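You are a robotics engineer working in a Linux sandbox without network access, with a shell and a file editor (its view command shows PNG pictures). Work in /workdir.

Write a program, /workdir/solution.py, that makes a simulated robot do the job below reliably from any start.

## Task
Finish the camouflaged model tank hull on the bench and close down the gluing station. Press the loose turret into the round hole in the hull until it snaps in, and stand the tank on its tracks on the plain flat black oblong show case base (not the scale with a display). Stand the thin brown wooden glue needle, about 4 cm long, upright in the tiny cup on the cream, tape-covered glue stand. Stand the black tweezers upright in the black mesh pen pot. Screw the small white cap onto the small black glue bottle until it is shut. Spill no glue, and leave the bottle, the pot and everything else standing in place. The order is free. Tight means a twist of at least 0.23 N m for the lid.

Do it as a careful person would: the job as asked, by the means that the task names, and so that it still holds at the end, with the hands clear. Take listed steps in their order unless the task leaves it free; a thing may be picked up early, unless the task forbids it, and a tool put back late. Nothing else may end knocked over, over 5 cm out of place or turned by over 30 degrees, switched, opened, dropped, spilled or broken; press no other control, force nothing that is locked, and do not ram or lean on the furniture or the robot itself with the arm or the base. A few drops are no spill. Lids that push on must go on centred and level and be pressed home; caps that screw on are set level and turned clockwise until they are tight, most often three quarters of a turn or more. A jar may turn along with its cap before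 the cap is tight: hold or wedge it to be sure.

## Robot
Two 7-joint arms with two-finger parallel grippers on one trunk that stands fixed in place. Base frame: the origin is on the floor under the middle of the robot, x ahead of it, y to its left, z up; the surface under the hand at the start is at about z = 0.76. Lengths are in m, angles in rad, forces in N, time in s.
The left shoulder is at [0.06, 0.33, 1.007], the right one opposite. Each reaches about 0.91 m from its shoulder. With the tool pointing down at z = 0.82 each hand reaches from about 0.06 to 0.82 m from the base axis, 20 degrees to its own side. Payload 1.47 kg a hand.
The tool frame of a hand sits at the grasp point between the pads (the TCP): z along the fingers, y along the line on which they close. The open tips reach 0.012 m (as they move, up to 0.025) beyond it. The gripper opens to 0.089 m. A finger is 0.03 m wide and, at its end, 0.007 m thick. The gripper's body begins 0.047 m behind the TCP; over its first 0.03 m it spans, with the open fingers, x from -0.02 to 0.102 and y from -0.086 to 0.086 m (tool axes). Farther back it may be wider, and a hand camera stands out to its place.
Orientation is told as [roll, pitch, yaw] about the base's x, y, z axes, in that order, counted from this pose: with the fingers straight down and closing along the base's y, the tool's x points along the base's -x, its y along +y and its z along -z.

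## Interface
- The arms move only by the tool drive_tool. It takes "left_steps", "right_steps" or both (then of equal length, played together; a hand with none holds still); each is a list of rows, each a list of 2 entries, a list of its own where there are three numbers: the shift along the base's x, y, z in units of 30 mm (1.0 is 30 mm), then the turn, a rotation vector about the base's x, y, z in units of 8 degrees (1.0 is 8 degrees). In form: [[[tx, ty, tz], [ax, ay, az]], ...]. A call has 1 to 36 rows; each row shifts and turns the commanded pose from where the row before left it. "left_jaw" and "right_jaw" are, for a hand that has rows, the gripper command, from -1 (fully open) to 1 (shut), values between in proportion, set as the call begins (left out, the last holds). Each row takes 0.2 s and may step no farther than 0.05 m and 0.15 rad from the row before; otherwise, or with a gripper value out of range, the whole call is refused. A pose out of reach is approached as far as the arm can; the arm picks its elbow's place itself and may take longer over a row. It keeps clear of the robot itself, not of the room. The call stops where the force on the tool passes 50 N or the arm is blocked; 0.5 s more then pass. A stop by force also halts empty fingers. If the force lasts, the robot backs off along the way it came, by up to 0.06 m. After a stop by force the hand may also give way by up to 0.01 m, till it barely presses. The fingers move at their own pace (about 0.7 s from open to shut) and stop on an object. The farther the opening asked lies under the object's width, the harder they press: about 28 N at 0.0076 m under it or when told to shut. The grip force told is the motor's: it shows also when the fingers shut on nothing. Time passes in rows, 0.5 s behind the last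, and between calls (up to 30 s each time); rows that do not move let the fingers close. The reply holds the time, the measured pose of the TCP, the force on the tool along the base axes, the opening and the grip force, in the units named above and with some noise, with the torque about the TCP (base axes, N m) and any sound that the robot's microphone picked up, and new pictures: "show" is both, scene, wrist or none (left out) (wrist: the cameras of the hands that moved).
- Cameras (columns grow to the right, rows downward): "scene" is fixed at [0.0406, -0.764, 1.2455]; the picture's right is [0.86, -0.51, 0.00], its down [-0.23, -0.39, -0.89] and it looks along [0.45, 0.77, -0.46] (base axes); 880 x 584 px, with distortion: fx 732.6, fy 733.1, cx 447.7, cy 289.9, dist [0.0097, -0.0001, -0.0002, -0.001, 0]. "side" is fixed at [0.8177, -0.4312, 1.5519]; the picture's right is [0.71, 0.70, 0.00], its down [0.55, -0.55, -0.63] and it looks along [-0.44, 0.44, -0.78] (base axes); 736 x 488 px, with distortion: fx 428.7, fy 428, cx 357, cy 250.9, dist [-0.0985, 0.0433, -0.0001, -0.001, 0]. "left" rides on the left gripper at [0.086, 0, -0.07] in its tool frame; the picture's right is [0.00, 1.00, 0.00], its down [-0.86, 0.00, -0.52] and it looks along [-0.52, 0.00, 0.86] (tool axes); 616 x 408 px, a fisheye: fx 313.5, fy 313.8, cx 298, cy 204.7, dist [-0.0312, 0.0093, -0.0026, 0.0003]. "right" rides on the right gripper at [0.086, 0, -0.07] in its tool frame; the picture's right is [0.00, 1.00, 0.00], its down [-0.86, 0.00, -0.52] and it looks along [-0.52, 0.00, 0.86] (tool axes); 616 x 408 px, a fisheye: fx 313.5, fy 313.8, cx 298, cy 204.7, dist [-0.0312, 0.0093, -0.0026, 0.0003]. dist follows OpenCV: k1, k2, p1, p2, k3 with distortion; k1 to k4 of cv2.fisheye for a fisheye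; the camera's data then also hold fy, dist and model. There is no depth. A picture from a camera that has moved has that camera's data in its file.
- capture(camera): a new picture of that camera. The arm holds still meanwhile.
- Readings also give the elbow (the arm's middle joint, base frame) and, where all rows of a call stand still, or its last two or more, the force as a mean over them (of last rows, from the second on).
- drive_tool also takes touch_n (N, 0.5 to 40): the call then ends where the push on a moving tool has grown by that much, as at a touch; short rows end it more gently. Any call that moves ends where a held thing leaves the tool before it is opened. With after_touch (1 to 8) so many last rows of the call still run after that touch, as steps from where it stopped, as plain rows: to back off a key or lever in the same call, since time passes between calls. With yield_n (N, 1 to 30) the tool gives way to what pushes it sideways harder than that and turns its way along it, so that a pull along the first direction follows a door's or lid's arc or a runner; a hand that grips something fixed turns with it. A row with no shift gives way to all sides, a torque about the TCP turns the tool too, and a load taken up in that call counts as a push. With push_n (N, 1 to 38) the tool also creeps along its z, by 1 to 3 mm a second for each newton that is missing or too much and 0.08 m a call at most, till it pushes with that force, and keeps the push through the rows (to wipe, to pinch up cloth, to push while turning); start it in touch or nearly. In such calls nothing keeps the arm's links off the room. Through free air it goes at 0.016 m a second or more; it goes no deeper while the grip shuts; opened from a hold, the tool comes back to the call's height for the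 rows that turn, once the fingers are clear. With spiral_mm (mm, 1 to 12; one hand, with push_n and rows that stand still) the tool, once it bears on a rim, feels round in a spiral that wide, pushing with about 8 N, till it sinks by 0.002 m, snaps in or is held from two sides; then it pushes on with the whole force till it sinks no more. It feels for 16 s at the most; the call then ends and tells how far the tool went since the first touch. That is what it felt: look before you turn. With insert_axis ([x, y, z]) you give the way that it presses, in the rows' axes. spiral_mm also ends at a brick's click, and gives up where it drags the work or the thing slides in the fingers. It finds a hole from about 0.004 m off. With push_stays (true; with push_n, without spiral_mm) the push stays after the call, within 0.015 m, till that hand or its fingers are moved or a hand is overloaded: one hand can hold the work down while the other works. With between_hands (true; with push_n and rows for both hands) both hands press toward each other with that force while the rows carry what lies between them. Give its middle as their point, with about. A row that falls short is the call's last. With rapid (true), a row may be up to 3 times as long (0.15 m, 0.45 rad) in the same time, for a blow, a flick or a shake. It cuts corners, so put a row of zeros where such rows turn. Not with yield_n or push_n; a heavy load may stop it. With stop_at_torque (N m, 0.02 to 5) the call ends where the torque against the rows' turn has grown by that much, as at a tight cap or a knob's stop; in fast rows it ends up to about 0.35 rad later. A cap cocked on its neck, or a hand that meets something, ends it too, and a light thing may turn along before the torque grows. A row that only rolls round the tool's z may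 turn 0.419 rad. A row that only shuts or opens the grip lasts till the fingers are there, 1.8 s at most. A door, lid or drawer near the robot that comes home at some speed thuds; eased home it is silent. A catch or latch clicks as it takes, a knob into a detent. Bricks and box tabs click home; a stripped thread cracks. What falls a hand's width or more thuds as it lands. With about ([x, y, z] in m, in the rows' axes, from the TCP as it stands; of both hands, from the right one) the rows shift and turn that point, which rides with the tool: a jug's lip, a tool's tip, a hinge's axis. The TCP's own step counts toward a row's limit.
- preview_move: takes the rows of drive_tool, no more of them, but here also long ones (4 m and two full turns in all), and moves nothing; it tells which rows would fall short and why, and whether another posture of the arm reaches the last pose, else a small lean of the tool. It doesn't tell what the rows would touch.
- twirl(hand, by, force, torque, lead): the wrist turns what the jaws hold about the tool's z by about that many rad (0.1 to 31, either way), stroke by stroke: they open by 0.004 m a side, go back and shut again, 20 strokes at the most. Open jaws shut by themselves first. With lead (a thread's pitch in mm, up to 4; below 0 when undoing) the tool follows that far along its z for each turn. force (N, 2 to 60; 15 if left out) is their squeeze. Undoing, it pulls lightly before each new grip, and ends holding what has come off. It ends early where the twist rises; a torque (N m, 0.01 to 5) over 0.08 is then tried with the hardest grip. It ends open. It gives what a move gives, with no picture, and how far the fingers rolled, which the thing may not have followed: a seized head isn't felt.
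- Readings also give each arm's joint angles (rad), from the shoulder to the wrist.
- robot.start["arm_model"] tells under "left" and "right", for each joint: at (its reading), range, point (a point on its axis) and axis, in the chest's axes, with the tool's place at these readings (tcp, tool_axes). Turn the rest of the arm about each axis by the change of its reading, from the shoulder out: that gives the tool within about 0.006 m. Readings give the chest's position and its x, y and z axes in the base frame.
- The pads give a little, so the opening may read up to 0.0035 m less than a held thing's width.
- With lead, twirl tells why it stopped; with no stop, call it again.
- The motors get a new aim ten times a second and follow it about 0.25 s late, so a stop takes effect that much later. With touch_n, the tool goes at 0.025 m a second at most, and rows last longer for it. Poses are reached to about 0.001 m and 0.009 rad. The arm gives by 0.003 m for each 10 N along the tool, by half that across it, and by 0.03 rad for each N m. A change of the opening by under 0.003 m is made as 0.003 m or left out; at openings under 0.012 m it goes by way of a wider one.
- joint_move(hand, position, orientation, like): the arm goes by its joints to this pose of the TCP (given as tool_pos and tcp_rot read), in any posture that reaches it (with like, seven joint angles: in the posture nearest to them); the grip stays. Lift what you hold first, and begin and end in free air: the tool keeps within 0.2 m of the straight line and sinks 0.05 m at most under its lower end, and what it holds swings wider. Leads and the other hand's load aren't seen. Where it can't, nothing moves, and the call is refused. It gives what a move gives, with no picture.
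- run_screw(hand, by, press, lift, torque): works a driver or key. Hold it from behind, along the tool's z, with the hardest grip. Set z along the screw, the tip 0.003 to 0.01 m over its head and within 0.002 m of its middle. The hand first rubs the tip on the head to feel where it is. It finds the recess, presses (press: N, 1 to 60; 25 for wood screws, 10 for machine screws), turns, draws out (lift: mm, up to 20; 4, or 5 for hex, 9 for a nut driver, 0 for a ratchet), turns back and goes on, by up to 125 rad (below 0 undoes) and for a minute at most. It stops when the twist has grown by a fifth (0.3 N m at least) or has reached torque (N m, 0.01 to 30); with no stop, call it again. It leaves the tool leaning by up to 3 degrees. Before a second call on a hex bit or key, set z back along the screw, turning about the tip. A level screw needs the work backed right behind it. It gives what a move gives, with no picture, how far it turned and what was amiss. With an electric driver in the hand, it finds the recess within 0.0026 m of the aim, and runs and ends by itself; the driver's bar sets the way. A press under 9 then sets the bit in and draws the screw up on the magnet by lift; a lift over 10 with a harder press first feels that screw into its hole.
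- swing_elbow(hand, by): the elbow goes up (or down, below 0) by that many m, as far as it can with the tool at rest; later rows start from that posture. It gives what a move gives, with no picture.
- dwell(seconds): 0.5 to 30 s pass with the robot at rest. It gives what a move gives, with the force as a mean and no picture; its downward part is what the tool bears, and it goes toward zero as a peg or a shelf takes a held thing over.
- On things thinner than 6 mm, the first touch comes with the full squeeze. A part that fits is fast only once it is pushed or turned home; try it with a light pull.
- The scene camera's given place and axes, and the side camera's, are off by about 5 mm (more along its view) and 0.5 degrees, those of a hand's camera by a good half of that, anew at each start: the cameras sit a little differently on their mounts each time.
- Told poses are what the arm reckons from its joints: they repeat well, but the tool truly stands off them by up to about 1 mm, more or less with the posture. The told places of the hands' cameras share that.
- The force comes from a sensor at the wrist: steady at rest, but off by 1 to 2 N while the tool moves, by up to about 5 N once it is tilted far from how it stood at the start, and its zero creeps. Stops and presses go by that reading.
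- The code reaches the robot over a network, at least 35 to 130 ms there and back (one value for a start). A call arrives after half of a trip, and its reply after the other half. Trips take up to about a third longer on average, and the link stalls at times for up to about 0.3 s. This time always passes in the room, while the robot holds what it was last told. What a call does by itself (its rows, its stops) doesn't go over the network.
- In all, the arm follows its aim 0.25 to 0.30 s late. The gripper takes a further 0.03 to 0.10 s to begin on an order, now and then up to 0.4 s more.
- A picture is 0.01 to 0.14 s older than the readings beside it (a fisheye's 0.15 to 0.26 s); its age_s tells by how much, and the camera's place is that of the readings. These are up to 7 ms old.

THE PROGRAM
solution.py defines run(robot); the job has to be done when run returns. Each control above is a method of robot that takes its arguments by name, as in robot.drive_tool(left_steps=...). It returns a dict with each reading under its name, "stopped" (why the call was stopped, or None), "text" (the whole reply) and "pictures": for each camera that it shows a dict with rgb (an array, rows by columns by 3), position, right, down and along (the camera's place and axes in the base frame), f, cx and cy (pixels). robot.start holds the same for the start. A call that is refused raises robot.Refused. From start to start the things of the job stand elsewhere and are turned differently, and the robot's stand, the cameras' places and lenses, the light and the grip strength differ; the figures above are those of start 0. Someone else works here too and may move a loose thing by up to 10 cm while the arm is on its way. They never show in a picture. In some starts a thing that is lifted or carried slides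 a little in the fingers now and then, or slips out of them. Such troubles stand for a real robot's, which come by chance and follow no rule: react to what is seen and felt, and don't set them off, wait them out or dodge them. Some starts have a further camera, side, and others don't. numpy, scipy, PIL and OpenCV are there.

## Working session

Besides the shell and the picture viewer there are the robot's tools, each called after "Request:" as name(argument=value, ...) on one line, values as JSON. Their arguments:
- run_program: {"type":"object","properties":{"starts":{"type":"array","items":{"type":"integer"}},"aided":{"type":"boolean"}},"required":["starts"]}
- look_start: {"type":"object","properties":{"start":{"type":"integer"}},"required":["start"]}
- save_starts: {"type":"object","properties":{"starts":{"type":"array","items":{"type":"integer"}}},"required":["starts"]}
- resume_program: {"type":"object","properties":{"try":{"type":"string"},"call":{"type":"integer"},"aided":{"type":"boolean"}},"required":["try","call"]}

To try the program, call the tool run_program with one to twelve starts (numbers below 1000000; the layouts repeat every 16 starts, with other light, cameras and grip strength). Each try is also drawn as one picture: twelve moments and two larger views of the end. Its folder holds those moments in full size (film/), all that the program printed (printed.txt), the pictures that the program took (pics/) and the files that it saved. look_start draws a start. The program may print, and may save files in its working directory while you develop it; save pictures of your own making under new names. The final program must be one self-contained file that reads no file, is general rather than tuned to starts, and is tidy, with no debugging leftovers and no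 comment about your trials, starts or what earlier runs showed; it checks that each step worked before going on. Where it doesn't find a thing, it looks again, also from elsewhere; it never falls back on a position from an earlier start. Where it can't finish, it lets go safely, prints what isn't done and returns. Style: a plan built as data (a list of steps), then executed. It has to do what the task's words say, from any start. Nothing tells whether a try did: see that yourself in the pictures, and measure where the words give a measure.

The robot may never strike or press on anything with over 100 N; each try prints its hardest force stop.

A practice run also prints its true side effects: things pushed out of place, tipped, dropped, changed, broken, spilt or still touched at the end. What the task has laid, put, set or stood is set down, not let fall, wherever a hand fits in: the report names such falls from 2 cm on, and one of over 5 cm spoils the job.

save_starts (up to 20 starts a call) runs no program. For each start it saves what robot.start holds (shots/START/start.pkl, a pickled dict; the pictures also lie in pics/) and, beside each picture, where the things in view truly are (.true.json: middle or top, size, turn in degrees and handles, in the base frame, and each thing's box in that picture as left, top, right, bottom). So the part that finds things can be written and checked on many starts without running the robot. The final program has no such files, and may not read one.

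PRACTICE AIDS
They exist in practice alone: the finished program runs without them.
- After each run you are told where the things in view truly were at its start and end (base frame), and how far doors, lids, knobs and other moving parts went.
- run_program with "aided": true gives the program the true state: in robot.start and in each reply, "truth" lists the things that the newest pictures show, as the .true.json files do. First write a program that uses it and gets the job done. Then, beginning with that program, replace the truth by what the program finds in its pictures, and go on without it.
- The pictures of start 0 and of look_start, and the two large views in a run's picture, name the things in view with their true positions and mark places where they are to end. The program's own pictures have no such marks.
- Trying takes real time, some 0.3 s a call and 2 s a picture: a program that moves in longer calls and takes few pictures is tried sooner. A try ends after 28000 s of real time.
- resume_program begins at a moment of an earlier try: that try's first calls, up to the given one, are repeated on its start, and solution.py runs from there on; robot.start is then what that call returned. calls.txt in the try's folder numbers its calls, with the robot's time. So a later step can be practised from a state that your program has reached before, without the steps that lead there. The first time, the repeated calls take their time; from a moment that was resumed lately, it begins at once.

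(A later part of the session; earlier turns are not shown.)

```bash
cd /workdir && cat src/d2_eyes.py
```

```text
# ---------------------------------------------------------------------------------------- sight

EYE = np.array([0.0861, 0.0, -0.0695])      # place and axes of a hand's camera in tool axes
EYE_AXES = np.array([[0, 1, 0], [-0.857, 0, -0.516], [-0.516, 0, 0.857]]).T
FAINT = 0.15                                # a score that isn't worth a second look
TINTS = np.float32([[0.5, 0.5, -1], [1, -1, 0]]).T      # from red, green and blue to yellowness and redness
LIGHT, YELLOW, RED, STREAK = range(4)       # the channels of a view, all on a logarithmic scale


def mirrored(points):
    return np.vstack([points, np.multiply(points, [1, -1, 1])])


def fisheye(lens, rays):
    """The pixels at which rays, given in the camera's axes, show."""
    aside = np.maximum(norm(rays[..., :2]), 1e-9)
    angle = np.arctan2(aside, rays[..., 2])
    radius = angle * np.polyval([*lens["dist"][::-1], 1], angle ** 2)
    return rays[..., :2] * (radius / aside)[..., None] * [lens["f"], lens["fy"]] + [lens["cx"], lens["cy"]]


def log_colours(picture):
    return np.log(cv2.GaussianBlur(picture["rgb"].astype(np.float32), None, 0.6) + 12)


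def values_at(image, pixels):
    return ndimage.map_coordinates(image, [pixels[..., 1], pixels[..., 0]], order=1, mode="nearest")


def corrected(place, axes, error):
    return place + axes @ error[:3], axes @ Rotation.from_rotvec(error[3:]).as_matrix()


class Mount:
    """How a hand's camera truly sits, judged by where the open fingers show in pictures of different places."""

    EDGES = mirrored(np.vstack([np.linspace((0.015, 0.0464, 0.012), (0.015, 0.05, 0.012), 4),
                                np.linspace((0.011, 0.0443, 0.0124), (-0.012, 0.0443, 0.0124), 8),
                                np.linspace((-0.015, 0.0443, 0.008), (-0.015, 0.0443, -0.021), 8),
                                np.linspace((0.015, 0.0516, 0.01), (0.015, 0.0516, 0.001), 5)]))
    PADS = mirrored(np.linspace((0, 0.0444, 0.005), (0, 0.0444, -0.02), 10))
    FINGER = np.array([(x, y, z) for x in (-0.016, 0.016) for y, z in ((0.0435, 0.0135), (0.053, 0.0135), (0.0435, -0.04), (0.06, -0.04))])
    KNUCKLES = np.array([(0.012, y, z) for y, z in ((0.05, -0.02), (0.09, -0.02), (0.11, -0.06), (0.05, -0.06))])
    BODY_ROW = 360                          # the gripper's body fills the picture from this row on

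    def __init__(self, pictures):
        self.lens = pictures[0]
        brightest = np.max([picture["rgb"].max(2) for picture in pictures], 0).astype(np.float32)
        halfway = (np.percentile(values_at(brightest, self.pixels(self.PADS, np.zeros(6))), 25) + np.median(brightest)) / 2
        dark = cv2.resize(brightest, None, fx=3, fy=3, interpolation=cv2.INTER_CUBIC) < halfway
        outside = (ndimage.distance_transform_edt(~dark) - ndimage.distance_transform_edt(dark)) / 3

        def misfit(error):
            return values_at(outside, 3 * self.pixels(self.EDGES, error) + 1)

        shifts = np.mgrid[-6:7, -6:7, -4:5, :1, :1, :1].reshape(6, -1).T * [0.0015, 0.0015, 0.003, 0, 0, 0]
        rough = min(shifts, key=lambda error: np.minimum(abs(misfit(error)), 4).sum())
        self.error = least_squares(lambda error: np.r_[misfit(error) / 0.5, error / 0.004], rough,
                                   x_scale=0.001, loss="soft_l1").x
        self.neutral = np.median([log_colours(picture)[:self.BODY_ROW] @ TINTS for picture in pictures], (0, 1, 2))
        self.hidden = np.zeros(brightest.shape, np.uint8)
        self.hidden[self.BODY_ROW:] = 1
        for part in (self.FINGER, self.KNUCKLES):
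            for corners in np.split(self.pixels(mirrored(part), self.error), 2):
                cv2.fillConvexPoly(self.hidden, cv2.convexHull(np.round(corners).astype(np.int32)), 1)

    def pixels(self, points, error):
        place, axes = corrected(EYE, EYE_AXES, error)
        return fisheye(self.lens, (points - place) @ axes)


class View:
    """A picture redrawn as a plain camera in the same place would see it, looking straight down.

    Places on the bench are complex numbers here: x + iy.
    """

    FOCUS, HALF = 320, 330                  # in pixels

    def __init__(self, picture, mount):
        told = Rotation.from_matrix(np.transpose([picture["right"], picture["down"], picture["along"]])).as_matrix()
        place, axes = corrected(np.array(picture["position"]), told, mount.error)
        self.spot, self.height = complex(*place[:2]), place[2]
        y, x = np.mgrid[-self.HALF:self.HALF + 1, -self.HALF:self.HALF + 1] / self.FOCUS
        pixels = fisheye(picture, np.stack([x, y, -np.ones_like(x)], -1) @ axes).astype(np.float32)
        colours = log_colours(picture)
        tints = np.maximum(colours @ TINTS - mount.neutral, -0.08)      # blue and green count as plain grey
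        green = colours[..., 1].copy()
        channels = colours.max(2), *cv2.split(tints), abs(green - cv2.GaussianBlur(green, None, 1.5))
        self.channels = [cv2.remap(np.where(mount.hidden, np.nan, channel), pixels, None, cv2.INTER_LINEAR, borderValue=np.nan)
                         for channel in channels]

    def sample(self, channel, points, spots, angles, foot):
        """The channel at a thing's points (columns) for each of its poses (rows); nan where they don't show."""
        scale = (self.FOCUS / (self.height - foot - points[:, 2])).astype(np.float32)
        offsets = np.exp(1j * angles[:, None]).astype(np.complex64) * (points[:, 0] + 1j * points[:, 1]).astype(np.complex64)
        pixels = ((spots - self.spot)[:, None].astype(np.complex64) + offsets) * scale + self.HALF * (1 + 1j)
        pixels = pixels.view(np.float32).reshape(len(spots), -1, 2)
        return np.vstack([cv2.remap(self.channels[channel], pixels[first:first + 30000], None, cv2.INTER_LINEAR, borderValue=np.nan)
                          for first in range(0, len(spots), 30000)])


@dataclass
class Cue:
    """Points of a thing that differ in a channel from their partners round it: fully so by `full`, not at all by `none`.

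    Of several sets of partners the most telling counts, since the thing itself may hide some.  Without
    partners, the points' own level counts.
    """
    channel: int
    points: np.ndarray
    partners: list
    full: float
    none: float = 0.0

    def strength(self, view, *poses):
        own = view.sample(self.channel, self.points, *poses)
        others = [view.sample(self.channel, partners, *poses) for partners in self.partners] or [0]
        shares = [(own - other - self.none) / (self.full - self.none) for other in others]
        share = np.clip(np.fmax.reduce(shares), -1, 1)
        shown = np.isfinite(share)
        count = shown.sum(1)
        return np.where(count >= 0.55 * shown.shape[1], np.nansum(share, 1) / np.maximum(count, 1), np.nan)


@dataclass
class Sighting:
    score: float
    spot: complex
    angle: float


@dataclass
class Look:
    """What a thing looks like from above.  Its first cue is the same however the thing is turned."""
    cues: list
    sure: float                             # the least score that counts from close by; from afar, half of it does
    turns: int = 1                          # how many directions have to be tried
    step: float = 0.002                     # and how closely spaced the places
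    foot: float = BENCH
    reversible: bool = False

    def scores(self, view, spots, angles, least=-1.0):
        """From 0 to 1 for each pose, nan where too little of the thing would show; exact only from least on."""
        scores = np.ones(len(spots))
        for cue in self.cues[::-1]:
            live = scores > least
            if live.any():
                scores[live] *= np.maximum(cue.strength(view, spots[live], angles[live], self.foot), 0)
        return scores

    def settled(self, view, spot, angle):
        """The middle of the poses that fit best close to the given one; None if they don't show."""
        turning = (self.turns > 1) * 4
        x, y, turned = np.mgrid[-7:8, -7:8, -turning:turning + 1].reshape(3, -1)
        for fineness in (0.3, 0.2):
            spots = spot + (x + 1j * y) * self.step * fineness
            angles = angle + turned * math.tau / self.turns * fineness
            scores = self.scores(view, spots, angles)
            if np.isnan(scores).mean() > 0.5:
                return None
            best = np.nanmax(scores)
            weights = np.exp((np.nan_to_num(scores) - best) / 0.03)
            spot, angle = np.average(spots, weights=weights), np.average(angles, weights=weights)
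        return Sighting(float(best), spot, float(angle))

    def sightings(self, view, middle, radius, count):
        """The places within the radius of the middle where the view looks most like the thing."""
        x, y = np.mgrid[-radius:radius:self.step, -radius:radius:self.step].reshape(2, -1)
        spots = middle + (x + 1j * y)[np.hypot(x, y) < radius]
        spots = spots[(spots.real > 0.14) & (abs(spots.imag) < 0.55)]
        rough = np.nan_to_num(self.cues[0].strength(view, spots, np.zeros(1), self.foot))
        spots = spots[np.argsort(-rough)[:np.clip((rough > 0.4).sum(), 1, 2000)]]
        spots, angles = np.repeat(spots, self.turns), np.tile(circle(self.turns), len(spots))
        scores, found = np.nan_to_num(self.scores(view, spots, angles, FAINT)), []
        while len(found) < count and scores.max() > FAINT:
            best = scores.argmax()
            found.append(self.settled(view, spots[best], angles[best]))
            scores[(abs(spots - spots[best]) < 4 * self.step) & (np.cos(angles - angles[best]) > 0)] = 0
        return sorted(filter(None, found), key=lambda sighting: -sighting.score)

    def thing(self, sighting, expected_angle=0.0):
        """The thing as sighted; where several directions look alike, the one nearest to the expected."""
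        alike = 2 if self.reversible else 1
        angle = expected_angle + (self.turns > 1) * wrap(alike * (sighting.angle - expected_angle)) / alike
        return Thing(np.array([sighting.spot.real, sighting.spot.imag, self.foot]), angle)


# The points of the looks are written in mm.

def dots(*points):
    return np.array(points) / 1000


def ring(radius, z, count=16):
    return (radius * compass(circle(count)) + z * UP) / 1000


def frame(back, front, half, z):
    """Points along the four sides of an oblong."""
    sides = np.linspace((back, half, z), (front, half, z), 10)[1:-1]
    return mirrored(np.vstack([sides, [(x, share * half, z) for x in (back, front) for share in (0.2, 0.6)]])) / 1000


def strip(xs, ys, z):
    """Points on both sides of the x axis."""
    return mirrored(np.transpose(np.broadcast_arrays(xs, ys, z))) / 1000


BLADES = np.array([[-68, -60, -52, -42, -30, -18, -6, 6, 18, 30, 42, 51], [0, 0, 0, 0.4, 1.2, 2, 2.7, 3.2, 3.5, 3.5, 3.3, 3]])
TURRET_SIDES = np.array([[-25, -25, -20, -13, -1, 5, 10, 14], [3, 9, 14.7, 16, 16, 15.5, 12, 7.5]])
TURRET_NORMALS = np.array([[-1, -1, -0.25, 0, 0, 0.1, 0.72, 0.72], [0, 0, 0.97, 1, 1, 1, 0.7, 0.7]])
SHOULDERS = [ring(radius, 44) for radius in (11.6, 12.4, 13.2)]
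HANDLE = dots(*((x, 0, 2) for x in (-4.5, -2, 0, 2, 4.5)))
SLOTS = np.array([(x, y, 105) for x in (-122, -107, -92) for y in np.arange(8, 90, 19)]) / 1000
HULL_CUES = [Cue(YELLOW, frame(-50, 42, 21.5, 22), [frame(-55, 47.5, 26, 22), frame(-58, 51, 28, 0)], 0.12),
             Cue(LIGHT, strip([-46, -46, -41, -41], [6, 12, 6, 12], 22), [strip(-33, [6, 12, 6, 12], 22)], -0.12, 0.2)]
RIM_CUE = Cue(LIGHT, np.tile(ring(38, 97, 12), (2, 1)), [np.vstack([ring(33, 97, 12), ring(43, 97, 12)])], -0.4)
CASE_CUE = Cue(LIGHT, frame(-77, 77, 34.5, 12), [frame(-83, 83, 40.5, z) for z in (12, 0)], -0.5)
LOOKS = {
    "cap": Look([Cue(LIGHT, ring(7, 16), [ring(10.5, 16), ring(11, 0)], 0.16),
                 Cue(YELLOW, ring(6, 16), [ring(13, 16), ring(13, 0)], 0.04, -0.03),
                 Cue(LIGHT, ring(13, 0), [ring(3, 16)], -0.6, -0.9),
                 Cue(LIGHT, ring(18, 0), [ring(11, 16), ring(11, 0)], 0.05, -0.1),
                 Cue(STREAK, ring(3, 16), [ring(8.6, 16)], -0.01, 0.01)], 0.7),
    "bottle": Look([Cue(LIGHT, ring(11.8, 46), [ring(15.5, 44)], -0.5),
                    Cue(LIGHT, ring(3, 73), [ring(16, 44)], -1.0),
                    Cue(LIGHT, ring(9, 57), [ring(11.8, 47)], 0.3, -0.2)], 0.55),
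    "capped bottle": Look([Cue(LIGHT, ring(3, 78), SHOULDERS, 0.6), Cue(LIGHT, ring(7.5, 78), SHOULDERS, 0.6),
                           Cue(LIGHT, ring(17, 44), SHOULDERS, 0.4)], 0.6, step=0.001),
    "turret": Look([Cue(YELLOW, ring(9, 14), [ring(31, 14)], 0.12),
                    Cue(YELLOW, strip(*(TURRET_SIDES - 1.8 * TURRET_NORMALS), 14),
                        [strip(*(TURRET_SIDES + 2 * TURRET_NORMALS), z) for z in (14, 5)], 0.2),
                    Cue(YELLOW, strip(np.arange(28, 73, 11), 0, 12), [strip(np.arange(28, 73, 11), 4.5, 12)], 0.1, -0.02)],
                   0.6, turns=120, foot=BENCH + 0.004),
    "hull": Look([Cue(LIGHT, ring(8.8, 22), [ring(12, 22)], -0.7),
                  Cue(LIGHT, ring(9.7, 22), [ring(11, 22)], -1.0, 1.5), *HULL_CUES], 0.5, turns=48),
    "tank": Look([Cue(YELLOW, ring(15, 25), [ring(62, 10)], 0.15), *HULL_CUES,
                  Cue(LIGHT, strip([-12, -8, -4, 0, 4], 3, 28), [strip(-30, [6, 8, 10, 12, 14], 22)], -0.3, -0.5)],
                 0.45, turns=48, step=0.003),
    "case": Look([Cue(LIGHT, ring(25, 12), [ring(95, 0)], -0.4, 0.3), CASE_CUE,
                  Cue(STREAK, frame(-60, 60, 22, 12), [], 0.04, 0.08)], 0.4, turns=72, step=0.003, reversible=True),
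    "tank on its base": Look([Cue(YELLOW, ring(15, 37), [], 0.15), CASE_CUE,
                              Cue(LIGHT, frame(-42, 42, 18, 34), [frame(-72, 72, 34.5, 12)], 0.4)],
                             0.4, turns=72, step=0.003, reversible=True),
    "tweezers": Look([Cue(LIGHT, ring(1.5, 4), [ring(10, 4)], -0.15, 0.15),
                      Cue(LIGHT, strip(*BLADES[:, 7:], 4), [strip(BLADES[0, 7:], 0, 4)], -0.1, 0.7),
                      Cue(LIGHT, strip([-67, -67], 0, 4), [strip([-73, -78], 0, 4)], -0.3, 0.8),
                      Cue(LIGHT, strip([51, 51], 3, 4), [strip([58, 63], 3, 4)], -0.3, 0.6),
                      Cue(LIGHT, strip([-64, -58, -52, -46], 0, 4), [strip([-64, -58, -52, -46], 3, 4)], -0.35),
                      *(Cue(LIGHT, blade, [blade + [0, aside, 0]], -0.45)
                        for blade, aside in zip(np.split(strip(*BLADES, 4), 2), (0.005, -0.005)))], 0.38, turns=180),
    "pot": Look([RIM_CUE, Cue(LIGHT, ring(28, 4), [ring(46, 0)], -0.4)], 0.7),
    "filled pot": Look([RIM_CUE, Cue(LIGHT, strip([43, 45, 47], 0, 97), [strip([43, 45, 47], 5, 97)], -0.3)], 0.85, turns=180),
    "needle": Look([Cue(YELLOW, ring(0.5, 2), [ring(9, 0)], 0.18),
                    Cue(STREAK, strip([-22, -16, -12, 34, 40, 46], 1, 1), [], 0.04, 0.08),
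                    Cue(STREAK, strip(np.arange(10, 27, 4), 2.5, 1), [], 0.03, 0.08),
                    Cue(STREAK, strip(np.arange(10, 27, 2), 0, 1), [strip(np.arange(10, 27, 2), 3, 1)], 0.02, -0.04),
                    Cue(RED, HANDLE, [HANDLE + [0, aside, 0] for aside in (-0.004, 0.004)], 0.06),
                    Cue(RED, HANDLE, [ring(9, 0, 5)], 0.16, 0.27),
                    *(Cue(YELLOW, dots((3 * end, 0, 2)), [dots((9.5 * end, 0, 2))], 0.17) for end in (1, -1)),
                    *(Cue(YELLOW, HANDLE, [HANDLE + [0, aside, 0]], 0.17) for aside in (-0.0035, 0.0035))],
                   0.5, turns=72, step=0.0015),
    "cup": Look([Cue(YELLOW, ring(4.8, 19), [ring(8.5, 19), ring(9, 0)], -0.12),
                 Cue(YELLOW, ring(11, 0), [], 0.12, 0.0),
                 Cue(RED, ring(9, 0), [], 0.02, 0.07),
                 Cue(LIGHT, ring(3, 15), [ring(10, 0)], 0, -0.3)], 0.75, foot=BENCH + 0.019),
    "filled cup": Look([Cue(RED, ring(0.5, 28), [ring(5.5, 28)], 0.06), Cue(YELLOW, ring(0.5, 28), [ring(5.5, 28)], 0.12)],
                       0.85, step=0.001, foot=BENCH + 0.019),
    "curing box": Look([Cue(RED, ring(4, 108), [ring(24, 105)], 0.4, 0.2),
                        Cue(LIGHT, SLOTS, [SLOTS + [0, 0.0095, 0]], -0.4, -0.15)], 0.8, turns=180, step=0.003),
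}


def ranked(look, views):
    """Sightings of a thing, the best first, each judged by all views that show its place."""
    candidates, judged = [], []
    for view in views:
        candidates += look.sightings(view, view.spot, 0.3, 3)
    for candidate in sorted(candidates, key=lambda sighting: -sighting.score):
        if all(abs(candidate.spot - other.spot) > 0.006 or math.cos(candidate.angle - other.angle) < 0 for other in judged):
            seen = [(look.settled(view, candidate.spot, candidate.angle), abs(candidate.spot - view.spot))
                    for view in views if abs(candidate.spot - view.spot) < 0.32]
            scores, weights = zip((candidate.score, 1), *((sighting.score, (0.1 + aside) ** -2) for sighting, aside in seen if sighting))
            judged.append(replace(candidate, score=np.average(scores, weights=weights)))
    return sorted(judged, key=lambda sighting: -sighting.score)


def found(name, views, vain_spots):
    """The likeliest place of the thing in views from afar, or None.  Spots looked at in vain count for less."""
    def worth(sighting):
        return sighting.score * 0.7 ** sum(abs(sighting.spot - spot) < 0.015 for spot in vain_spots)

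    look = LOOKS[name]
    best = max(ranked(look, views), key=worth, default=None)
    return look.thing(best) if best and worth(best) > look.sure / 2 else None


def located(name, view, expected):
    """The thing as a view from close by shows it near its expected place, or None."""
    look = LOOKS[name]
    for best in look.sightings(view, expected.spot, 0.03, 3)[:1]:
        if best.score > look.sure:
            return look.thing(best, expected.angle)
    return None
```

```bash
cd /workdir && cat src/e_bench.py
```

```text
# ------------------------------------------------------------------------------------- the bench

LOOK_TILT = 31 * DEG                        # the hand's camera then looks straight down
SURVEY = [(0.31, 0.31), (0.49, 0.46), (0.6, 0.31), (0.58, 0.1), (0.31, 0.1)]      # for the left hand; the right mirrors it
UNKNOWN = 0.93                              # what hasn't been looked at counts as filled up to here
BEYOND = [(oblong(1.2, 0.4) + [0.5, y], UNKNOWN) for y in (-0.72, 0.72)] + [(oblong(0.3, 1.8) + [1.0, 0], UNKNOWN)]


def overhead(point, heading, height=0.17):
    """The pose in which the hand's camera looks straight down at the point."""
    return pose_for(point + UP * height, heading, LOOK_TILT, EYE)


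class Bench:
    """The two hands, and what they have seen on the bench."""

    def __init__(self, robot):
        readings = dict(robot.start)
        self.hands = [Hand(robot, side, readings) for side in ("left", "right")]
        self.hands[0].other, self.hands[1].other = self.hands[::-1]
        self.mounts = {}
        self.things = {}
        self.vain_spots = {name: [] for name in LOOKS}      # where a close look didn't show the thing
        self.tried = []                         # the last poses of the ways taken in this attempt
        self.mishaps = []                       # those of attempts that went wrong

    def room(self, *without):
        if not self.things:
            return Room([(oblong(1.0, 1.8, 0.15), UNKNOWN)])
        return Room(BEYOND + [(thing.spread(outline), thing.place[2] + height)
                              for name, thing in self.things.items() if name not in without
                              for outline, height in BLOCKS[name]])

    def plan(self, ways, *touching, then=None):
        """Routes to the ways, the best first; ways on which something went wrong count as worse."""
        def troubles(pose):
            return sum(norm(pose[:3] - other[:3]) < 0.02 and abs(tool_axes(pose) - tool_axes(other)).max() < 0.07
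                       for other in self.mishaps)

        ways = [replace(way, cost=way.cost + 2 * troubles(way.poses[-1])) for way in ways]
        return plan_routes(self.room(), self.room(*touching), ways, then)

    def reach(self, ways, *touching, then=None):
        """Bring a hand to the first pose of the best of the ways, and return that way."""
        for route in self.plan(ways, *touching, then=then)[:20]:
            self.tried.append(route.way.poses[-1])
            if route.way.hand.travel(self.room(), route):
                return route.way
            self.tried.pop()
        raise Setback("the arm has no free way")

    def park(self, hand):
        """Take the hand aside, with its elbow outward, and open it."""
        def elbow_inward(route):
            return 25 * max(0.39 - abs(hand.chain.forward(route.trail[-1])[2][1]), 0)

        if norm(hand.place - hand.rest) > 0.1:
            self.reach([Way(hand, [pose_for(hand.rest, heading, LOOK_TILT)], hand.gap) for heading in circle(8)],
                       then=elbow_inward)
        if hand.gap < WIDE_OPEN - 0.003:
            hand.set_gap(WIDE_OPEN)

    def hover(self, hands, point, height):
        """Bring one of the hands to where its camera looks straight down on the point, and return that hand."""
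        return self.reach([Way(hand, [overhead(point, heading, height)], WIDE_OPEN)
                           for hand in hands for heading in circle(8)]).hand

    def close_look(self, hand, name):
        return located(name, View(hand.picture(), self.mounts[hand]), self.things[name])

    def survey(self, shift):
        """Views that cover the whole bench."""
        views = []
        for hand in self.hands:
            self.park(hand.other)
            pictures = [self.hover([hand], np.array([x + shift, np.sign(hand.rest[1]) * y + shift, BENCH]), 0.32).picture()
                        for x, y in SURVEY]
            if hand not in self.mounts:
                self.mounts[hand] = Mount(pictures)
            views += [View(picture, self.mounts[hand]) for picture in pictures]
        self.park(self.hands[-1])
        return views

    def search(self, *names):
        """Look over the whole bench for the things, and again from other places for those that don't show."""
        for shift in (0.0, 0.045, -0.045):
            views = self.survey(shift)
            finds = {name: found(name, views, self.vain_spots[name]) for name in names}
            self.things.update((name, thing) for name, thing in finds.items() if thing)
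            names = [name for name in names if not finds[name]]
            if not names:
                return
        raise Missing(*names)

    def where(self, name):
        if name not in self.things:
            self.search(name)
        return self.things[name]

    def approach(self, name, ways_to, then=None):
        """Bring a hand to the first pose of a way to the thing, and fit the way to what it sees from there."""
        for _ in range(5):
            thing = self.where(name)
            way = self.reach(ways_to(thing), name, then=then)
            seen = self.close_look(way.hand, name)
            if seen:
                self.things[name] = seen
                if norm(seen.place - thing.place) < 0.008 and abs(wrap(seen.angle - thing.angle)) < 0.15:
                    return replace(way, poses=[seen.like(thing, pose) for pose in way.poses])
            else:
                self.vain_spots[name].append(thing.spot)
                self.mishaps.append(self.tried[-1])
            self.park(way.hand)
            if not seen:
                self.search(name)
        raise Missing(name)

    def inspect(self, name, hands):
        """Have one of the hands take a close look at the thing, and return that hand."""
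        return self.approach(name, lambda thing: [Way(hand, [overhead(thing.place, heading)], WIDE_OPEN)
                                                  for hand in hands for heading in circle(8)]).hand

    def confirm(self, former, name, expected):
        """Check by sight, from other sides if need be, that the former thing has become the named one."""
        del self.things[former]
        self.things[name] = expected
        for _ in range(3):
            hand = self.hover(self.hands, expected.place, 0.15 + max(height for _, height in BLOCKS[name]))
            seen = self.close_look(hand, name)
            if seen and norm(seen.place - expected.place) < 0.02:
                return
            self.mishaps.append(self.tried[-1])
            self.park(hand)
        self.things[former] = self.things.pop(name)
        raise Setback(f"no {name} is to be seen")

    def stand_clear(self):
        """Put down what is held where it was taken, let go, and take both hands away."""
        for hand in sorted(self.hands, key=lambda hand: -hand.place[2]):
            if hand.hold and hand.gap > hand.hold.width / 2:
                try:
                    self.put_back(hand)
                except Setback as setback:
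                    print(f"could not put the {hand.hold.name} back: {setback}")
            hand.hold = None
            if hand.place[2] < AIRY and hand.gap < WIDE_OPEN - 0.003:
                hand.set_gap(min(hand.gap + 0.01, WIDE_OPEN))
                hand.go(moved(hand.pose, UP * 0.07))
            self.park(hand)

    def put_back(self, hand):
        pose = hand.hold.pose
        self.reach([Way(hand, [moved(pose, UP * 0.07), moved(pose, UP * 0.008)], hand.gap)])
        hand.touch(moved(pose, -UP * 0.004), 2.5)
        self.things[hand.hold.name] = hand.hold.thing
```

```bash
cd /workdir && cat src/f_job.py
```

```text
# ------------------------------------------------------------------------- taking and carrying

PEG_PLAY, PEG_LENGTH = 0.0012, 0.0048       # of the turret in its hole
TIGHT = 0.29                                # N m; the cap needs 0.23
TIP = 0.0252                                # from the TCP to the ends of the nearly shut fingers


@dataclass
class Grip:
    """How a thing is taken.  The lowest corner of the fingertips goes to the point (along, up) of the thing."""
    along: float
    up: float
    slants: list                            # (heading from the thing's direction, tilt, cost)
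    gap: float
    width: float                            # the opening when it is held
    bite: float                             # how far the fingers press on after they have met the bench
    balls: list                             # (x, y, z, radius) round the thing, in its own axes


UPRIGHT = [(0, 0, 0), (math.pi, 0, 0)]
GRIPS = {
    "cap": Grip(0, 0.004, [(heading, 0, 0) for heading in circle(12)], 0.033, 0.0172, None, [(0, 0, 0.009, 0.01)]),
    "turret": Grip(0, 0.0075, UPRIGHT, 0.042, 0.0335, None,
                   [(x, 0, 0.011, 0.011) for x in (-0.014, 0, 0.012)] + [(x, 0, 0.012, 0.005) for x in (0.04, 0.06, 0.075)]),
    "tank": Grip(0, DECK + 0.002, UPRIGHT, 0.046, 0.0335, None,
                 [(x, y, 0.011, 0.012) for x in (-0.045, -0.015, 0.015, 0.042) for y in (-0.015, 0.015)]),
    "tweezers": Grip(-0.056, 0, [(0, tilt * DEG, 0) for tilt in (50, 38, 25, 12, 0)]
                     + [(math.pi, -tilt * DEG, 0) for tilt in (25, 12, 0)],
                     0.02, 0.0028, -0.0005, [(x, 0, 0.0045, 0.005) for x in np.linspace(-0.066, 0.066, 9)]),
    "needle": Grip(0.0008, 0, [(0, 63 * DEG, 0), (0, 57 * DEG, 2.5), (0, 49 * DEG, 5)],
                   0.0135, 0.0035, 0.003, [(x, 0, 0.002, 0.002) for x in (-0.004, 0.011, 0.027)]),
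}


class Hold:
    """A thing in a hand, which took it at the pose."""

    def __init__(self, name, thing, pose):
        grip, across = GRIPS[name], tool_axes(pose)[:, 1]
        centring = across * (across @ (pose[:3] - thing.point(grip.along)))
        self.name, self.thing, self.pose, self.width = name, Thing(thing.place + centring, thing.angle), pose, grip.width
        balls = np.array(grip.balls, float)
        self.balls = np.c_[self.in_tool(self.thing.spread(balls[:, :3])), balls[:, 3]]

    def in_tool(self, points):
        return (points - self.pose[:3]) @ tool_axes(self.pose)

    def standing(self, point, angle):
        """The pose in which the thing's foot is at the point, turned to the angle."""
        return Thing(point, angle).like(self.thing, self.pose)

    def on_end(self, along, up, point, heading, lean=0.0):
        """The pose in which the thing stands on its point (along, up), its top leaning back from the heading."""
        side = np.sign(math.cos(self.pose[3] - self.thing.angle))
        tilt = self.pose[4] - side * math.pi / 2 + lean
        return pose_for(point, heading, tilt, self.in_tool(self.thing.point(along, up)))


def pinching(point, heading, tilt):
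    """The pose that brings the lowest corner of the fingertips to the point."""
    return pose_for(point, heading, tilt, (-0.0148 * np.sign(tilt), 0, TIP))


def grip_ways(name, thing, hands):
    grip, ways = GRIPS[name], []
    for turned, tilt, cost in grip.slants:
        pose = pinching(thing.point(grip.along, grip.up), thing.angle + turned, tilt)
        poses = [overhead(thing.place, pose[3]), moved(pose, UP * 0.035), pose]
        ways += [Way(hand, poses, grip.gap, cost) for hand in hands]
    return ways


def take(bench, name, way):
    """From the way's first pose, go down to the thing, which may lie on top of something, and shut the fingers."""
    hand, grip, (_, above, pose) = way.hand, GRIPS[name], way.poses
    hand.set_gap(way.gap)
    hand.go(above)
    hand.touch(pose if grip.bite is None else moved(pose, -UP * 0.004), 2.5)
    higher = max(hand.place[2] - pose[2] - 0.0015, 0)
    if higher > 0.027:
        raise Setback(f"the hand met something on its way down to the {name}")
    if grip.bite:
        hand.line(moved(hand.pose, -UP * grip.bite))
    hand.set_gap(0)
    if not 0.5 < hand.gap / grip.width < 1.5:
        raise Setback(f"the fingers shut to {hand.gap:.4f} m, which is not the {name}")
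    thing = bench.things.pop(name)
    hand.hold = Hold(name, Thing(thing.point(0, higher), thing.angle), hand.pose)


def carry(bench, name, target, placings):
    """Take the thing to the first pose of one of the placings at the target, and return that way."""
    def onward(route):
        hand, pose = route.way.hand, route.way.poses[-1]
        hold, room = Hold(name, bench.things[name], pose), bench.room(name)
        ways = placings(hand, hold, bench.things[target])
        ways = feasible(bench.room(name, target), cleared(room, ways, hold.width, hold.balls))
        return min((route.cost for route in hand.direct_routes(room, ways, pose, route.trail[-1], hold.width, hold.balls)),
                   default=20.0)

    bench.where(target)
    bench.park(bench.inspect(name, bench.hands))
    hand = bench.plan(grip_ways(name, bench.things[name], bench.hands), name, then=onward)[0].way.hand
    bench.inspect(target, [hand])
    take(bench, name, bench.approach(name, lambda thing: grip_ways(name, thing, [hand]), then=onward))
    return bench.reach(placings(hand, hand.hold, bench.things[target]), target)


def release(hand, gap):
    hand.hold = None
    hand.set_gap(gap)
    hand.go(moved(hand.pose, UP * 0.05))
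    hand.set_gap(WIDE_OPEN)


def peck(hand, pose, play, depth):
    """Feel for a hole whose rim the load would meet at the pose: first on the rim, then where it is likeliest to be."""
    spots = np.mgrid[-4:4.1:0.25, -4:4.1:0.25, :1].reshape(3, -1).T * play
    chance = np.exp(-norm(spots) / play)
    near = norm(spots[:, None] - spots) < play
    rim, height, spot = pose[2], hand.place[2], tool_axes(pose)[:, 1] * 5 * play
    for _ in range(28):
        hand.go(raised(hand.pose, height), raised(moved(pose, spot), height))
        if not hand.touch(moved(pose, spot - UP * (depth + 0.008))):
            raise Setback(f"there was nothing under the {hand.hold.name}")
        if hand.place[2] < rim - 0.7 * depth:
            return
        rim = max(rim, hand.place[2])
        chance[norm((pose[:3] + spots - hand.place)[:, :2]) < play] *= 0.2
        height, spot = rim + 0.004, spots[(near @ chance).argmax()]
    raise Setback(f"the {hand.hold.name} would not go in")


# ------------------------------------------------------------------------------------- the steps

def set_cap(bench):
    """Set the cap on the bottle's neck and turn it onto the thread."""
    stroke = 195 * DEG

    def placings(hand, hold, bottle):
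        poses = [hold.standing(bottle.point(0, BOTTLE_TOP), angle) for angle in circle(12)]
        return [Way(hand, [moved(pose, UP * 0.02), pose, pose - [0, 0, 0.01, stroke, 0]], hold.width) for pose in poses]

    way = carry(bench, "cap", "bottle", placings)
    hand = way.hand
    peck(hand, way.poses[1], 0.001, 0.01)
    hand.press([[0, 0, 0, 0, 0, -stroke / 24]] * 24, 18)
    release(hand, 0.033)
    return Thing(level(hand.place, BENCH))


def twist(hand, axis):
    """The clockwise moment on the hand about the upright line through the point."""
    return -hand.read("moment")[2] - np.cross(hand.place - axis, hand.read("wrist_force"))[2]


def wrench(hand, first, axis, stroke):
    """Turn the cap in strokes from the first pose; tells whether the hand on the bottle came to feel it tight."""
    for _ in range(12):
        hand.go(first)
        slack = twist(hand.other, axis)
        hand.set_gap(0)
        if abs(hand.gap - GRIPS["cap"].width) > 0.002:
            return False
        for _ in range(6):
            hand.drive([[0, 0, 0, 0, 0, -stroke / 24]] * 4, about=(axis - hand.place).tolist())
            if twist(hand.other, axis) - slack > TIGHT:
                return True
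        hand.set_gap(0.028)
    return False


def tighten_cap(bench):
    """One hand holds the bottle low down while the other turns the cap, stroke by stroke, till it is tight."""
    name, stroke = "capped bottle", 0.7

    def nip(bottle, up, heading, tilt):
        return pinching(bottle.point(0, up) + compass(heading) * 0.004 * np.sign(tilt), heading, tilt)

    def holdings(bottle):
        poses = [nip(bottle, 0.018, heading, tilt * DEG) for heading in circle(24) for tilt in (65, 58)]
        return [Way(hand, [overhead(bottle.place, pose[3], 0.22), moved(pose, UP * 0.07), pose], 0.04)
                for hand in bench.hands for pose in poses]

    def turnings(bottle, hands):
        ways = []
        for heading in circle(24):
            for tilt in np.array([-45, -35, -28, 42, 52, 62]) * DEG:
                first, last = (nip(bottle, 0.058, heading + side * stroke / 2, tilt) for side in (1, -1))
                ways += [Way(hand, [moved(first, -tool_axes(first)[:, 2] * 0.05), first, last], 0.028) for hand in hands]
        return ways

    def partner_cost(route):
        costs, balls = partners[route.way.hand.other]
        holder = route.way.hand.balls(route.trail[-1], 0.027)
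        return (costs + crowding(balls, holder).max(-1)).min() if len(costs) else math.inf

    partners = {}
    for hand in bench.hands:
        routes = hand.joint_routes(bench.room(), feasible(bench.room(name), turnings(bench.where(name), [hand])))
        partners[hand] = (np.array([route.cost for route in routes]),
                          np.array([hand.balls(route.trail[::4], 0.028) for route in routes]))
    way = bench.approach(name, holdings, then=partner_cost)
    holder, hand, bottle = way.hand, way.hand.other, bench.things[name]
    holder.set_gap(way.gap)
    holder.go(way.poses[1], moved(way.poses[2], UP * 0.025))
    if holder.touch(way.poses[2], 4) and holder.place[2] > way.poses[2][2] + 0.003:
        raise Setback("the hand met something on its way down to the bottle")
    holder.set_gap(0)
    if abs(holder.gap - 0.0265) > 0.003:
        raise Setback("the hand did not get hold of the bottle")
    hand.set_gap(0.028)
    back, first, _ = bench.reach(turnings(bottle, [hand]), name).poses
    tight = wrench(hand, first, bottle.point(0, 0.068), stroke)
    hand.set_gap(0.028)
    hand.go(first, back)
    bench.park(hand)
    if not tight:
        raise Setback("the cap did not get tight")
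    release(holder, 0.04)
    return bottle


def set_turret(bench):
    """Set the turret's peg into the hole, with the gun forward if the arm can."""
    def placings(hand, hold, hull):
        poses = [hold.standing(hull.point(0, DECK), hull.angle + turned) for turned in (0, math.pi)]
        return [Way(hand, [moved(pose, UP * 0.016), moved(pose, UP * 0.005)], hold.width, cost) for pose, cost in zip(poses, (0, 3))]

    way = carry(bench, "turret", "hull", placings)
    peck(way.hand, moved(way.poses[1], -UP * 0.005), PEG_PLAY, PEG_LENGTH)
    release(way.hand, 0.046)
    return bench.things["hull"]


def press_turret(bench):
    """Press on the turret with the shut fingers, then lift it a little: once it has snapped in, the hull comes along."""
    way = bench.approach("tank", lambda tank: grip_ways("tank", tank, bench.hands))
    hand, tank, (_, above, pose) = way.hand, bench.things["tank"], way.poses
    for _ in range(3):
        hand.go(above)
        hand.set_gap(0)
        if not hand.touch(pose):
            raise Setback("there was no turret under the fingers")
        hand.press(np.zeros((12, 6)), 34)
        hand.go(above)
        unloaded = hand.lift()
        take(bench, "tank", way)
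        bench.things["tank"], seat = tank, hand.pose
        hand.go(moved(seat, UP * 0.004))
        if unloaded - hand.lift() > 0.65:
            hand.touch(moved(seat, -UP * 0.002))
            release(hand, 0.046)
            return tank
        hand.go(moved(seat, UP * 0.012))
        peck(hand, moved(pose, UP * PEG_LENGTH), PEG_PLAY, PEG_LENGTH)
        release(hand, 0.046)
    raise Setback("the turret did not snap in")


def stand_tank(bench):
    """Lift the tank by its turret and set it down in the middle of the show case base."""
    def placings(hand, hold, case):
        poses = [hold.standing(case.point(0, CASE_TOP), case.angle + turned) for turned in (0, math.pi)]
        return [Way(hand, [moved(pose, UP * 0.016), pose], hold.width) for pose in poses]

    way = carry(bench, "tank", "case", placings)
    hand, pose = way.hand, way.poses[1]
    if not hand.touch(moved(pose, -UP * 0.008)):
        raise Setback("the tank did not come to stand on the base")
    release(hand, 0.046)
    return bench.things["case"]


def stand_tweezers(bench):
    """Lower the tweezers, tips first, to the floor of the pot, and let them lean on its rim."""
    def placings(hand, hold, pot):
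        return [Way(hand, [hold.on_end(0.07, 0.0045, pot.point(0, up) - compass(heading) * aside * np.sign(lean), heading, lean)
                           for aside, up in ((0, POT_TOP + 0.02), (0.011, POT_FLOOR))], 0.02)
                for heading in circle(12) for lean in (12 * DEG, -12 * DEG)]

    way = carry(bench, "tweezers", "pot", placings)
    hand, (above, pose) = way.hand, way.poses
    hand.go(pose + (above - pose) * 0.9, step=0.01)
    if not hand.touch(moved(pose, -UP * 0.01), 2) or hand.place[2] > pose[2] + 0.012:
        raise Setback("the tweezers did not come to the floor of the pot")
    release(hand, 0.02)
    return bench.things["pot"]


def stand_needle(bench):
    """Lower the needle, pin first, till it is just off the cup's floor, leaning a little toward the near rim."""
    def placings(hand, hold, cup):
        ways = []
        for heading in circle(24):
            for lean in (9 * DEG, -9 * DEG):
                toward = -compass(heading) * np.sign(lean)
                tips = cup.point(0, CUP_DEPTH + 0.015), cup.point(0, CUP_DEPTH), cup.point(0, 0.002) + 0.001 * toward
                ways.append(Way(hand, [hold.on_end(0.0288, 0.001, tip, heading, lean) for tip in tips], 0.0135, 3 + 3 * toward[0]))
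        return ways

    way = carry(bench, "needle", "cup", placings)
    way.hand.go(*way.poses[1:], step=0.008)
    release(way.hand, 0.0135)
    return bench.things["cup"]


@dataclass
class Step:
    """A step works on its target and returns where the result, which takes the target's place, has to show."""
    name: str
    do: callable
    target: str
    result: str
    needs: str = None                       # the step that has to be done first


PLAN = [
    Step("set the cap on the bottle", set_cap, "bottle", "capped bottle"),
    Step("screw the cap tight", tighten_cap, "capped bottle", "capped bottle", needs="set the cap on the bottle"),
    Step("stand the tweezers in the pen pot", stand_tweezers, "pot", "filled pot"),
    Step("stand the needle in the glue cup", stand_needle, "cup", "filled cup"),
    Step("set the turret into the hull", set_turret, "hull", "tank"),
    Step("press the turret home", press_turret, "tank", "tank", needs="set the turret into the hull"),
    Step("stand the tank on the show case base", stand_tank, "case", "tank on its base", needs="press the turret home"),
]


def work(bench, step):
    """Do the step and check its result.  A thing that slips on the way may still have come to where it belongs."""
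    try:
        expected = step.do(bench)
    except Slip as slip:
        if step.target == step.result:
            raise
        print(f"setback, {step.name}: {slip}")
        bench.stand_clear()
        expected = bench.things[step.target]
    bench.confirm(step.target, step.result, expected)


def attempt(bench, step, done):
    """Try the step once, keep the set of steps that are done up to date, and take the hands away."""
    bench.tried.clear()
    try:
        work(bench, step)
        done.add(step.name)
        print(f"done: {step.name}")
    except Setback as setback:
        print(f"setback, {step.name}: {setback}")
        bench.mishaps += bench.tried
        for earlier in PLAN:
            if isinstance(setback, Missing) and earlier.result in setback.args:
                done.discard(earlier.name)
                bench.things.pop(earlier.result, None)
    try:
        bench.stand_clear()
    except Setback as setback:
        print(f"setback on standing clear: {setback}")


def run(robot):
    bench, done = Bench(robot), set()
    try:
        bench.search("curing box", "bottle", "pot", "case", "hull", "cup", "turret", "cap", "tweezers", "needle")
    except Setback as setback:
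        print(f"setback on looking round: {setback}")
    for _ in range(3):
        for step in PLAN:
            for _ in range(2):
                if step.name not in done and (not step.needs or step.needs in done):
                    attempt(bench, step, done)
    for step in PLAN:
        if step.name not in done:
            print(f"not done: {step.name}")
```

```bash
cd /workdir && for d in runs/0{2,3,4}*_start*; do if [ -f $d/printed.txt ]; then n=$(grep -ci "slip" $d/printed.txt); nd=$(grep -c "not done" $d/printed.txt); echo "$(basename $d) slips=$n notdone=$nd : $(grep -io "the [a-z]* slipped" $d/printed.txt | awk '{print $2}' | tr '\n' ' ')"; fi; done; cat tools/mka.sh tools/mkf.sh; cat dev/trace.py dev/drops.py dev/resume_base.py
```

```text
020_start0 slips=0 notdone=0 : 
021_start0 slips=0 notdone=0 : 
022_start0 slips=0 notdone=0 : 
023_start0 slips=0 notdone=0 : 
024_start0 slips=0 notdone=0 : 
025_start0 slips=0 notdone=0 : 
026_start0 slips=0 notdone=0 : 
027_start0 slips=0 notdone=0 : 
028_start0 slips=0 notdone=0 : 
029_start0 slips=0 notdone=0 : 
030_start1 slips=0 notdone=0 : 
031_start2 slips=0 notdone=0 : 
031_start3 slips=0 notdone=0 : 
031_start5 slips=0 notdone=1 : 
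031_start6 slips=1 notdone=1 : tank 
032_start5 slips=0 notdone=0 : 
033_start5 slips=0 notdone=0 : 
034_start5 slips=0 notdone=0 : 
035_start10 slips=0 notdone=0 : 
035_start11 slips=0 notdone=0 : 
035_start12 slips=0 notdone=0 : 
035_start13 slips=0 notdone=0 : 
035_start14 slips=0 notdone=0 : 
035_start15 slips=0 notdone=0 : 
035_start4 slips=0 notdone=0 : 
035_start5 slips=0 notdone=0 : 
035_start6 slips=0 notdone=2 : 
035_start7 slips=0 notdone=0 : 
035_start8 slips=0 notdone=0 : 
035_start9 slips=0 notdone=0 : 
036_start9 slips=0 notdone=0 : 
037_start18 slips=0 notdone=0 : 
037_start19 slips=0 notdone=0 : 
037_start20 slips=0 notdone=0 : 
037_start21 slips=1 notdone=1 : tank 
037_start22 slips=1 notdone=3 : tweezers 
037_start23 slips=0 notdone=2 : 
037_start24 slips=0 notdone=0 : 
037_start25 slips=1 notdone=1 : tank 
038_start25 slips=0 notdone=0 : 
039_start25 slips=0 notdone=0 : 
040_start25 slips=0 notdone=0 : 
041_start26 slips=1 notdone=0 : turret 
041_start27 slips=1 notdone=0 : tank 
041_start28 slips=0 notdone=0 : 
041_start29 slips=0 notdone=0 : 
042_start22 slips=2 notdone=0 : tweezers needle 
042_start23 slips=0 notdone=0 : 
042_start25 slips=4 notdone=1 : tweezers needle turret needle 
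042_start29 slips=1 notdone=0 : tank 
043_start23 slips=0 notdone=0 : 
044_start18 slips=0 notdone=0 : 
044_start19 slips=0 notdone=0 : 
044_start20 slips=1 notdone=0 : turret 
044_start24 slips=0 notdone=0 : 
#!/bin/bash
cd /workdir; cat src/a_head.py src/b_arm.py src/c_hand.py src/d_things.py src/d2_eyes.py src/e_bench.py src/f_job.py dev/truth.py dev/trace.py $@ > solution.py; python -m py_compile solution.py
#!/bin/bash
cd /workdir; cat src/a_head.py src/b_arm.py src/c_hand.py src/d_things.py src/d2_eyes.py src/e_bench.py src/f_job.py > solution.py; python -m py_compile solution.py

# ---- development: trace
import builtins
def print(*a,**k):
    with open('trace.txt','a') as f: builtins.print(*a,file=f,**k)
    if not str(a[0]).startswith('  ') and not str(a[0]).startswith('done'): builtins.print(*a,**k)
def _trace():
    v0=Hand.travel
    def travel(self,room,route):
        r=v0(self,room,route)
        if not r: print('   barred',self.side,route.by_joints,np.round(route.way.poses[0],3),self.readings.get('text','')[:200] if not route.by_joints else '')
        elif abs(self.joints-route.trail[12 if route.by_joints else 36]).max()>0.4: print('   posture off',np.round(self.joints,2),np.round(route.trail[12 if route.by_joints else 36],2))
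        return r
    Hand.travel=travel
    def pp(p): return '%s %s'%(np.round(p[:3],4),np.round(p[3:]/DEG))
    r0=Bench.reach
    def reach(self,ways,*touching,then=None):
        t=time.process_time(); w=r0(self,ways,*touching,then=then)
        print('   reach',touching,w.hand.side,pp(w.poses[0]),'->',pp(w.poses[-1]) if len(w.poses)>1 else '','cost %.1f cpu %.1f t %.0f'%(w.cost,time.process_time()-t,w.hand.readings['time_s']))
        if w.hand.hold and SHOOT: w.hand.picture()
        return w
    Bench.reach=reach
    t0=Hand.touch
    def touch(self,pose,force=3.0):
        r=t0(self,pose,force); print('   touch',r,pp(self.pose),'aim z %.4f'%pose[2],'F',self.read('wrist_force'),'gap',self.gap); return r
    Hand.touch=touch
    p0=Hand.press
    def press(self,rows,force):
        r=p0(self,rows,force); print('   press',pp(self.pose),'F',self.read('wrist_force')); return r
    Hand.press=press
    c0=Hand.call
    def call(self,control,**k):
        r=c0(self,control,**k)
        if r.get('heard'): print('   heard',r['heard'],'t %.0f'%r['time_s'])
        return r
    Hand.call=call
    li0=Hand.lift
    def lift(self):
        r=li0(self); print('   lift',r); return r
    Hand.lift=lift
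    g0=Hand.set_gap
    def set_gap(self,gap):
        g0(self,gap)
        if gap==0: print('   shut',self.side,self.gap,pp(self.pose),'F',self.read('wrist_force'))
    Hand.set_gap=set_gap
    N=[0]; last={}; now={}
    def picture(hand):
        rep=hand.robot.capture(camera=hand.side); d=dict(rep['pictures'][hand.side])
        d['state']={k:v for k,v in hand.readings.items() if k not in('pictures','text','arm_model')}; d['state']['truth']=rep.get('truth'); d['side']=hand.side; d['held']=hand.hold.name if hand.hold else None
        if 'rgb' in d: pickle.dump(d,open('%03d_%s.pkl'%(N[0],'held' if hand.hold else 'v'),'wb'))
        T={t['name']+('' if 'centre' in t else '^'):t for t in rep.get('truth') or []}; now.update(T)
        for k,t in T.items():
            if 'centre' in t and 'yaw' in t and not any(w in k for w in('wheel','stowage','hatch','scrap','card')):
                o=last.get(k)
                if o and (norm(np.subtract(o['centre'],t['centre']))>0.0025 or abs(wrap((o['yaw']-t['yaw'])*DEG))>0.07): print('      [%d t=%.0f] %s: %s %s -> %s %s tilt %s'%(N[0],hand.readings['time_s'],k,o['centre'],o['yaw'],t['centre'],t['yaw'],t['tilt'])); last[k]=t
                elif not o: last[k]=t
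        N[0]+=1
        return d
    Hand.picture=picture
    def versus(name,seen):
        t=true_ref(now,name)
        if not seen: return 'None'
        return '%s %.0f'%(np.round(seen.place[:2],4),seen.angle/DEG)+(' err %s %.1f'%(np.round((seen.place-t.place)[:2]*1e3,1),wrap(seen.angle-t.angle)/DEG*(LOOKS[name].turns>1)) if t else '')
    global found,located
    f0,l0,th0=found,located,Look.thing; score=[0]
    def thing(self,s,*a): score[0]=s.score; return th0(self,s,*a)
    Look.thing=thing
    def found(name,views,vain):
        r=f0(name,views,vain); print('   found',name,'%.2f'%score[0],versus(name,r)); return r
    def located(name,view,expected):
        r=l0(name,view,expected); print('   located [%d]'%(N[0]-1),name,'%.2f'%score[0] if r else [round(s.score,2) for s in LOOKS[name].sightings(view,expected.spot,0.03,3)],versus(name,r)); return r
    global twist
    w0=twist
    def twist(h,a):
        r=w0(h,a); print('   twist %.3f'%r); return r
SHOOT=False
_trace()

# ---- development: let things go on purpose to see how they come to rest
import random
ARM=[None]
def _drops():
    t0=Hand.travel
    def travel(self,room,route):
        if self.hold and ARM[0]==self.hold.name and not route.by_joints:
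            ARM[0]=None
            keys=np.array(route.keys[:4]); d=np.r_[0,np.cumsum(norm(np.diff(keys[:,:3],axis=0))+0.2*norm(np.diff(keys[:,3:],axis=0))+1e-6)]
            s=random.uniform(0.1,0.95)*d[-1]; p=np.array([np.interp(s,d,keys[:,i]) for i in range(5)])
            self.go(*[k for k,x in zip(keys[1:],d[1:]) if x<s],p)
            print('DROP',self.hold.name,np.round(p[:3],3),np.round(p[3:]/DEG),'share %.2f'%(s/d[-1]),'low %.3f'%(carried(self.hold.balls,self.place,self.axes)[:,2].min()-BENCH)); ARM.append(p)
            h=self.hold; self.hold=None; self.set_gap(self.gap+0.006); self.drive(np.zeros((3,6))); self.hold=h; self.set_gap(0)
            raise Slip('stuck')
        return t0(self,room,route)
    Hand.travel=travel
_drops()

ARM_MODEL={'left': {'at': [0.66846, -0.35971, -0.27925, 2.19213, -0.10088, 1.29783, -2.70823], 'range': [[-3.05433, 3.05433], [-2.02458, 2.05949], [-3.05433, 3.05433], [-0.05236, 3.15905], [-3.05433, 3.05433], [-1.65806, 3.10669], [-3.05433, 3.05433]], 'point': [[0.06, 0.33, 0.0], [0.06, 0.33, 0.0], [-0.021, 0.3939, 0.2742], [0.0251, 0.376, 0.292], [0.3466, 0.2358, 0.2739], [0.3466, 0.2358, 0.2739], [0.4155, 0.2039, 0.1769]], 'axis': [[0.0, 0.0, -1.0], [0.6197, 0.7848, 0.0], [0.2763, -0.2182, -0.936], [0.3932, 0.9143, -0.0971], [-0.8739, 0.4044, 0.2697], [0.42, 0.9075, -0.0001], [0.0001, 0.0, 1.0]], 'slides': [False, False, False, False, False, False, False], 'tcp': [0.4155, 0.2039, 0.0271], 'tool_axes': [[-1.0, 0.0, 0.0001], [0.0, 1.0, 0.0], [-0.0001, 0.0, -1.0]]}, 'right': {'at': [1.05558, -0.36565, -0.37158, 2.02615, -0.13073, 1.46136, -2.42199], 'range': [[-3.05433, 3.05433], [-2.02458, 2.05949], [-3.05433, 3.05433], [-0.05236, 3.15905], [-3.05433, 3.05433], [-1.65806, 3.10669], [-3.05433, 3.05433]], 'point': [[0.06, -0.33, 0.0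], [0.06, -0.33, 0.0], [0.0084, -0.4212, 0.2736], [0.0475, -0.3908, 0.2911], [0.3162, -0.168, 0.3293], [0.3162, -0.168, 0.3293], [0.3731, -0.118, 0.2321]], 'axis': [[0.0, 0.0, 1.0], [-0.8702, 0.4927, 0.0], [-0.1762, -0.3112, 0.9339], [-0.6437, 0.7541, 0.1299], [0.7463, 0.6562, -0.1115], [-0.6603, 0.751, 0.0003], [-0.0019, -0.0012, -1.0]], 'slides': [False, False, False, False, False, False, False], 'tcp': [0.3728, -0.1181, 0.0823], 'tool_axes': [[-1.0, -0.0017, 0.0019], [-0.0017, 1.0, -0.0012], [-0.0019, -0.0012, -1.0]]}}
def resumed(robot):
    st=dict(robot.start); st['arm_model']=ARM_MODEL
    class P:
        start=st; Refused=robot.Refused
        def __getattr__(s,n): return getattr(robot,n)
    return P()
```

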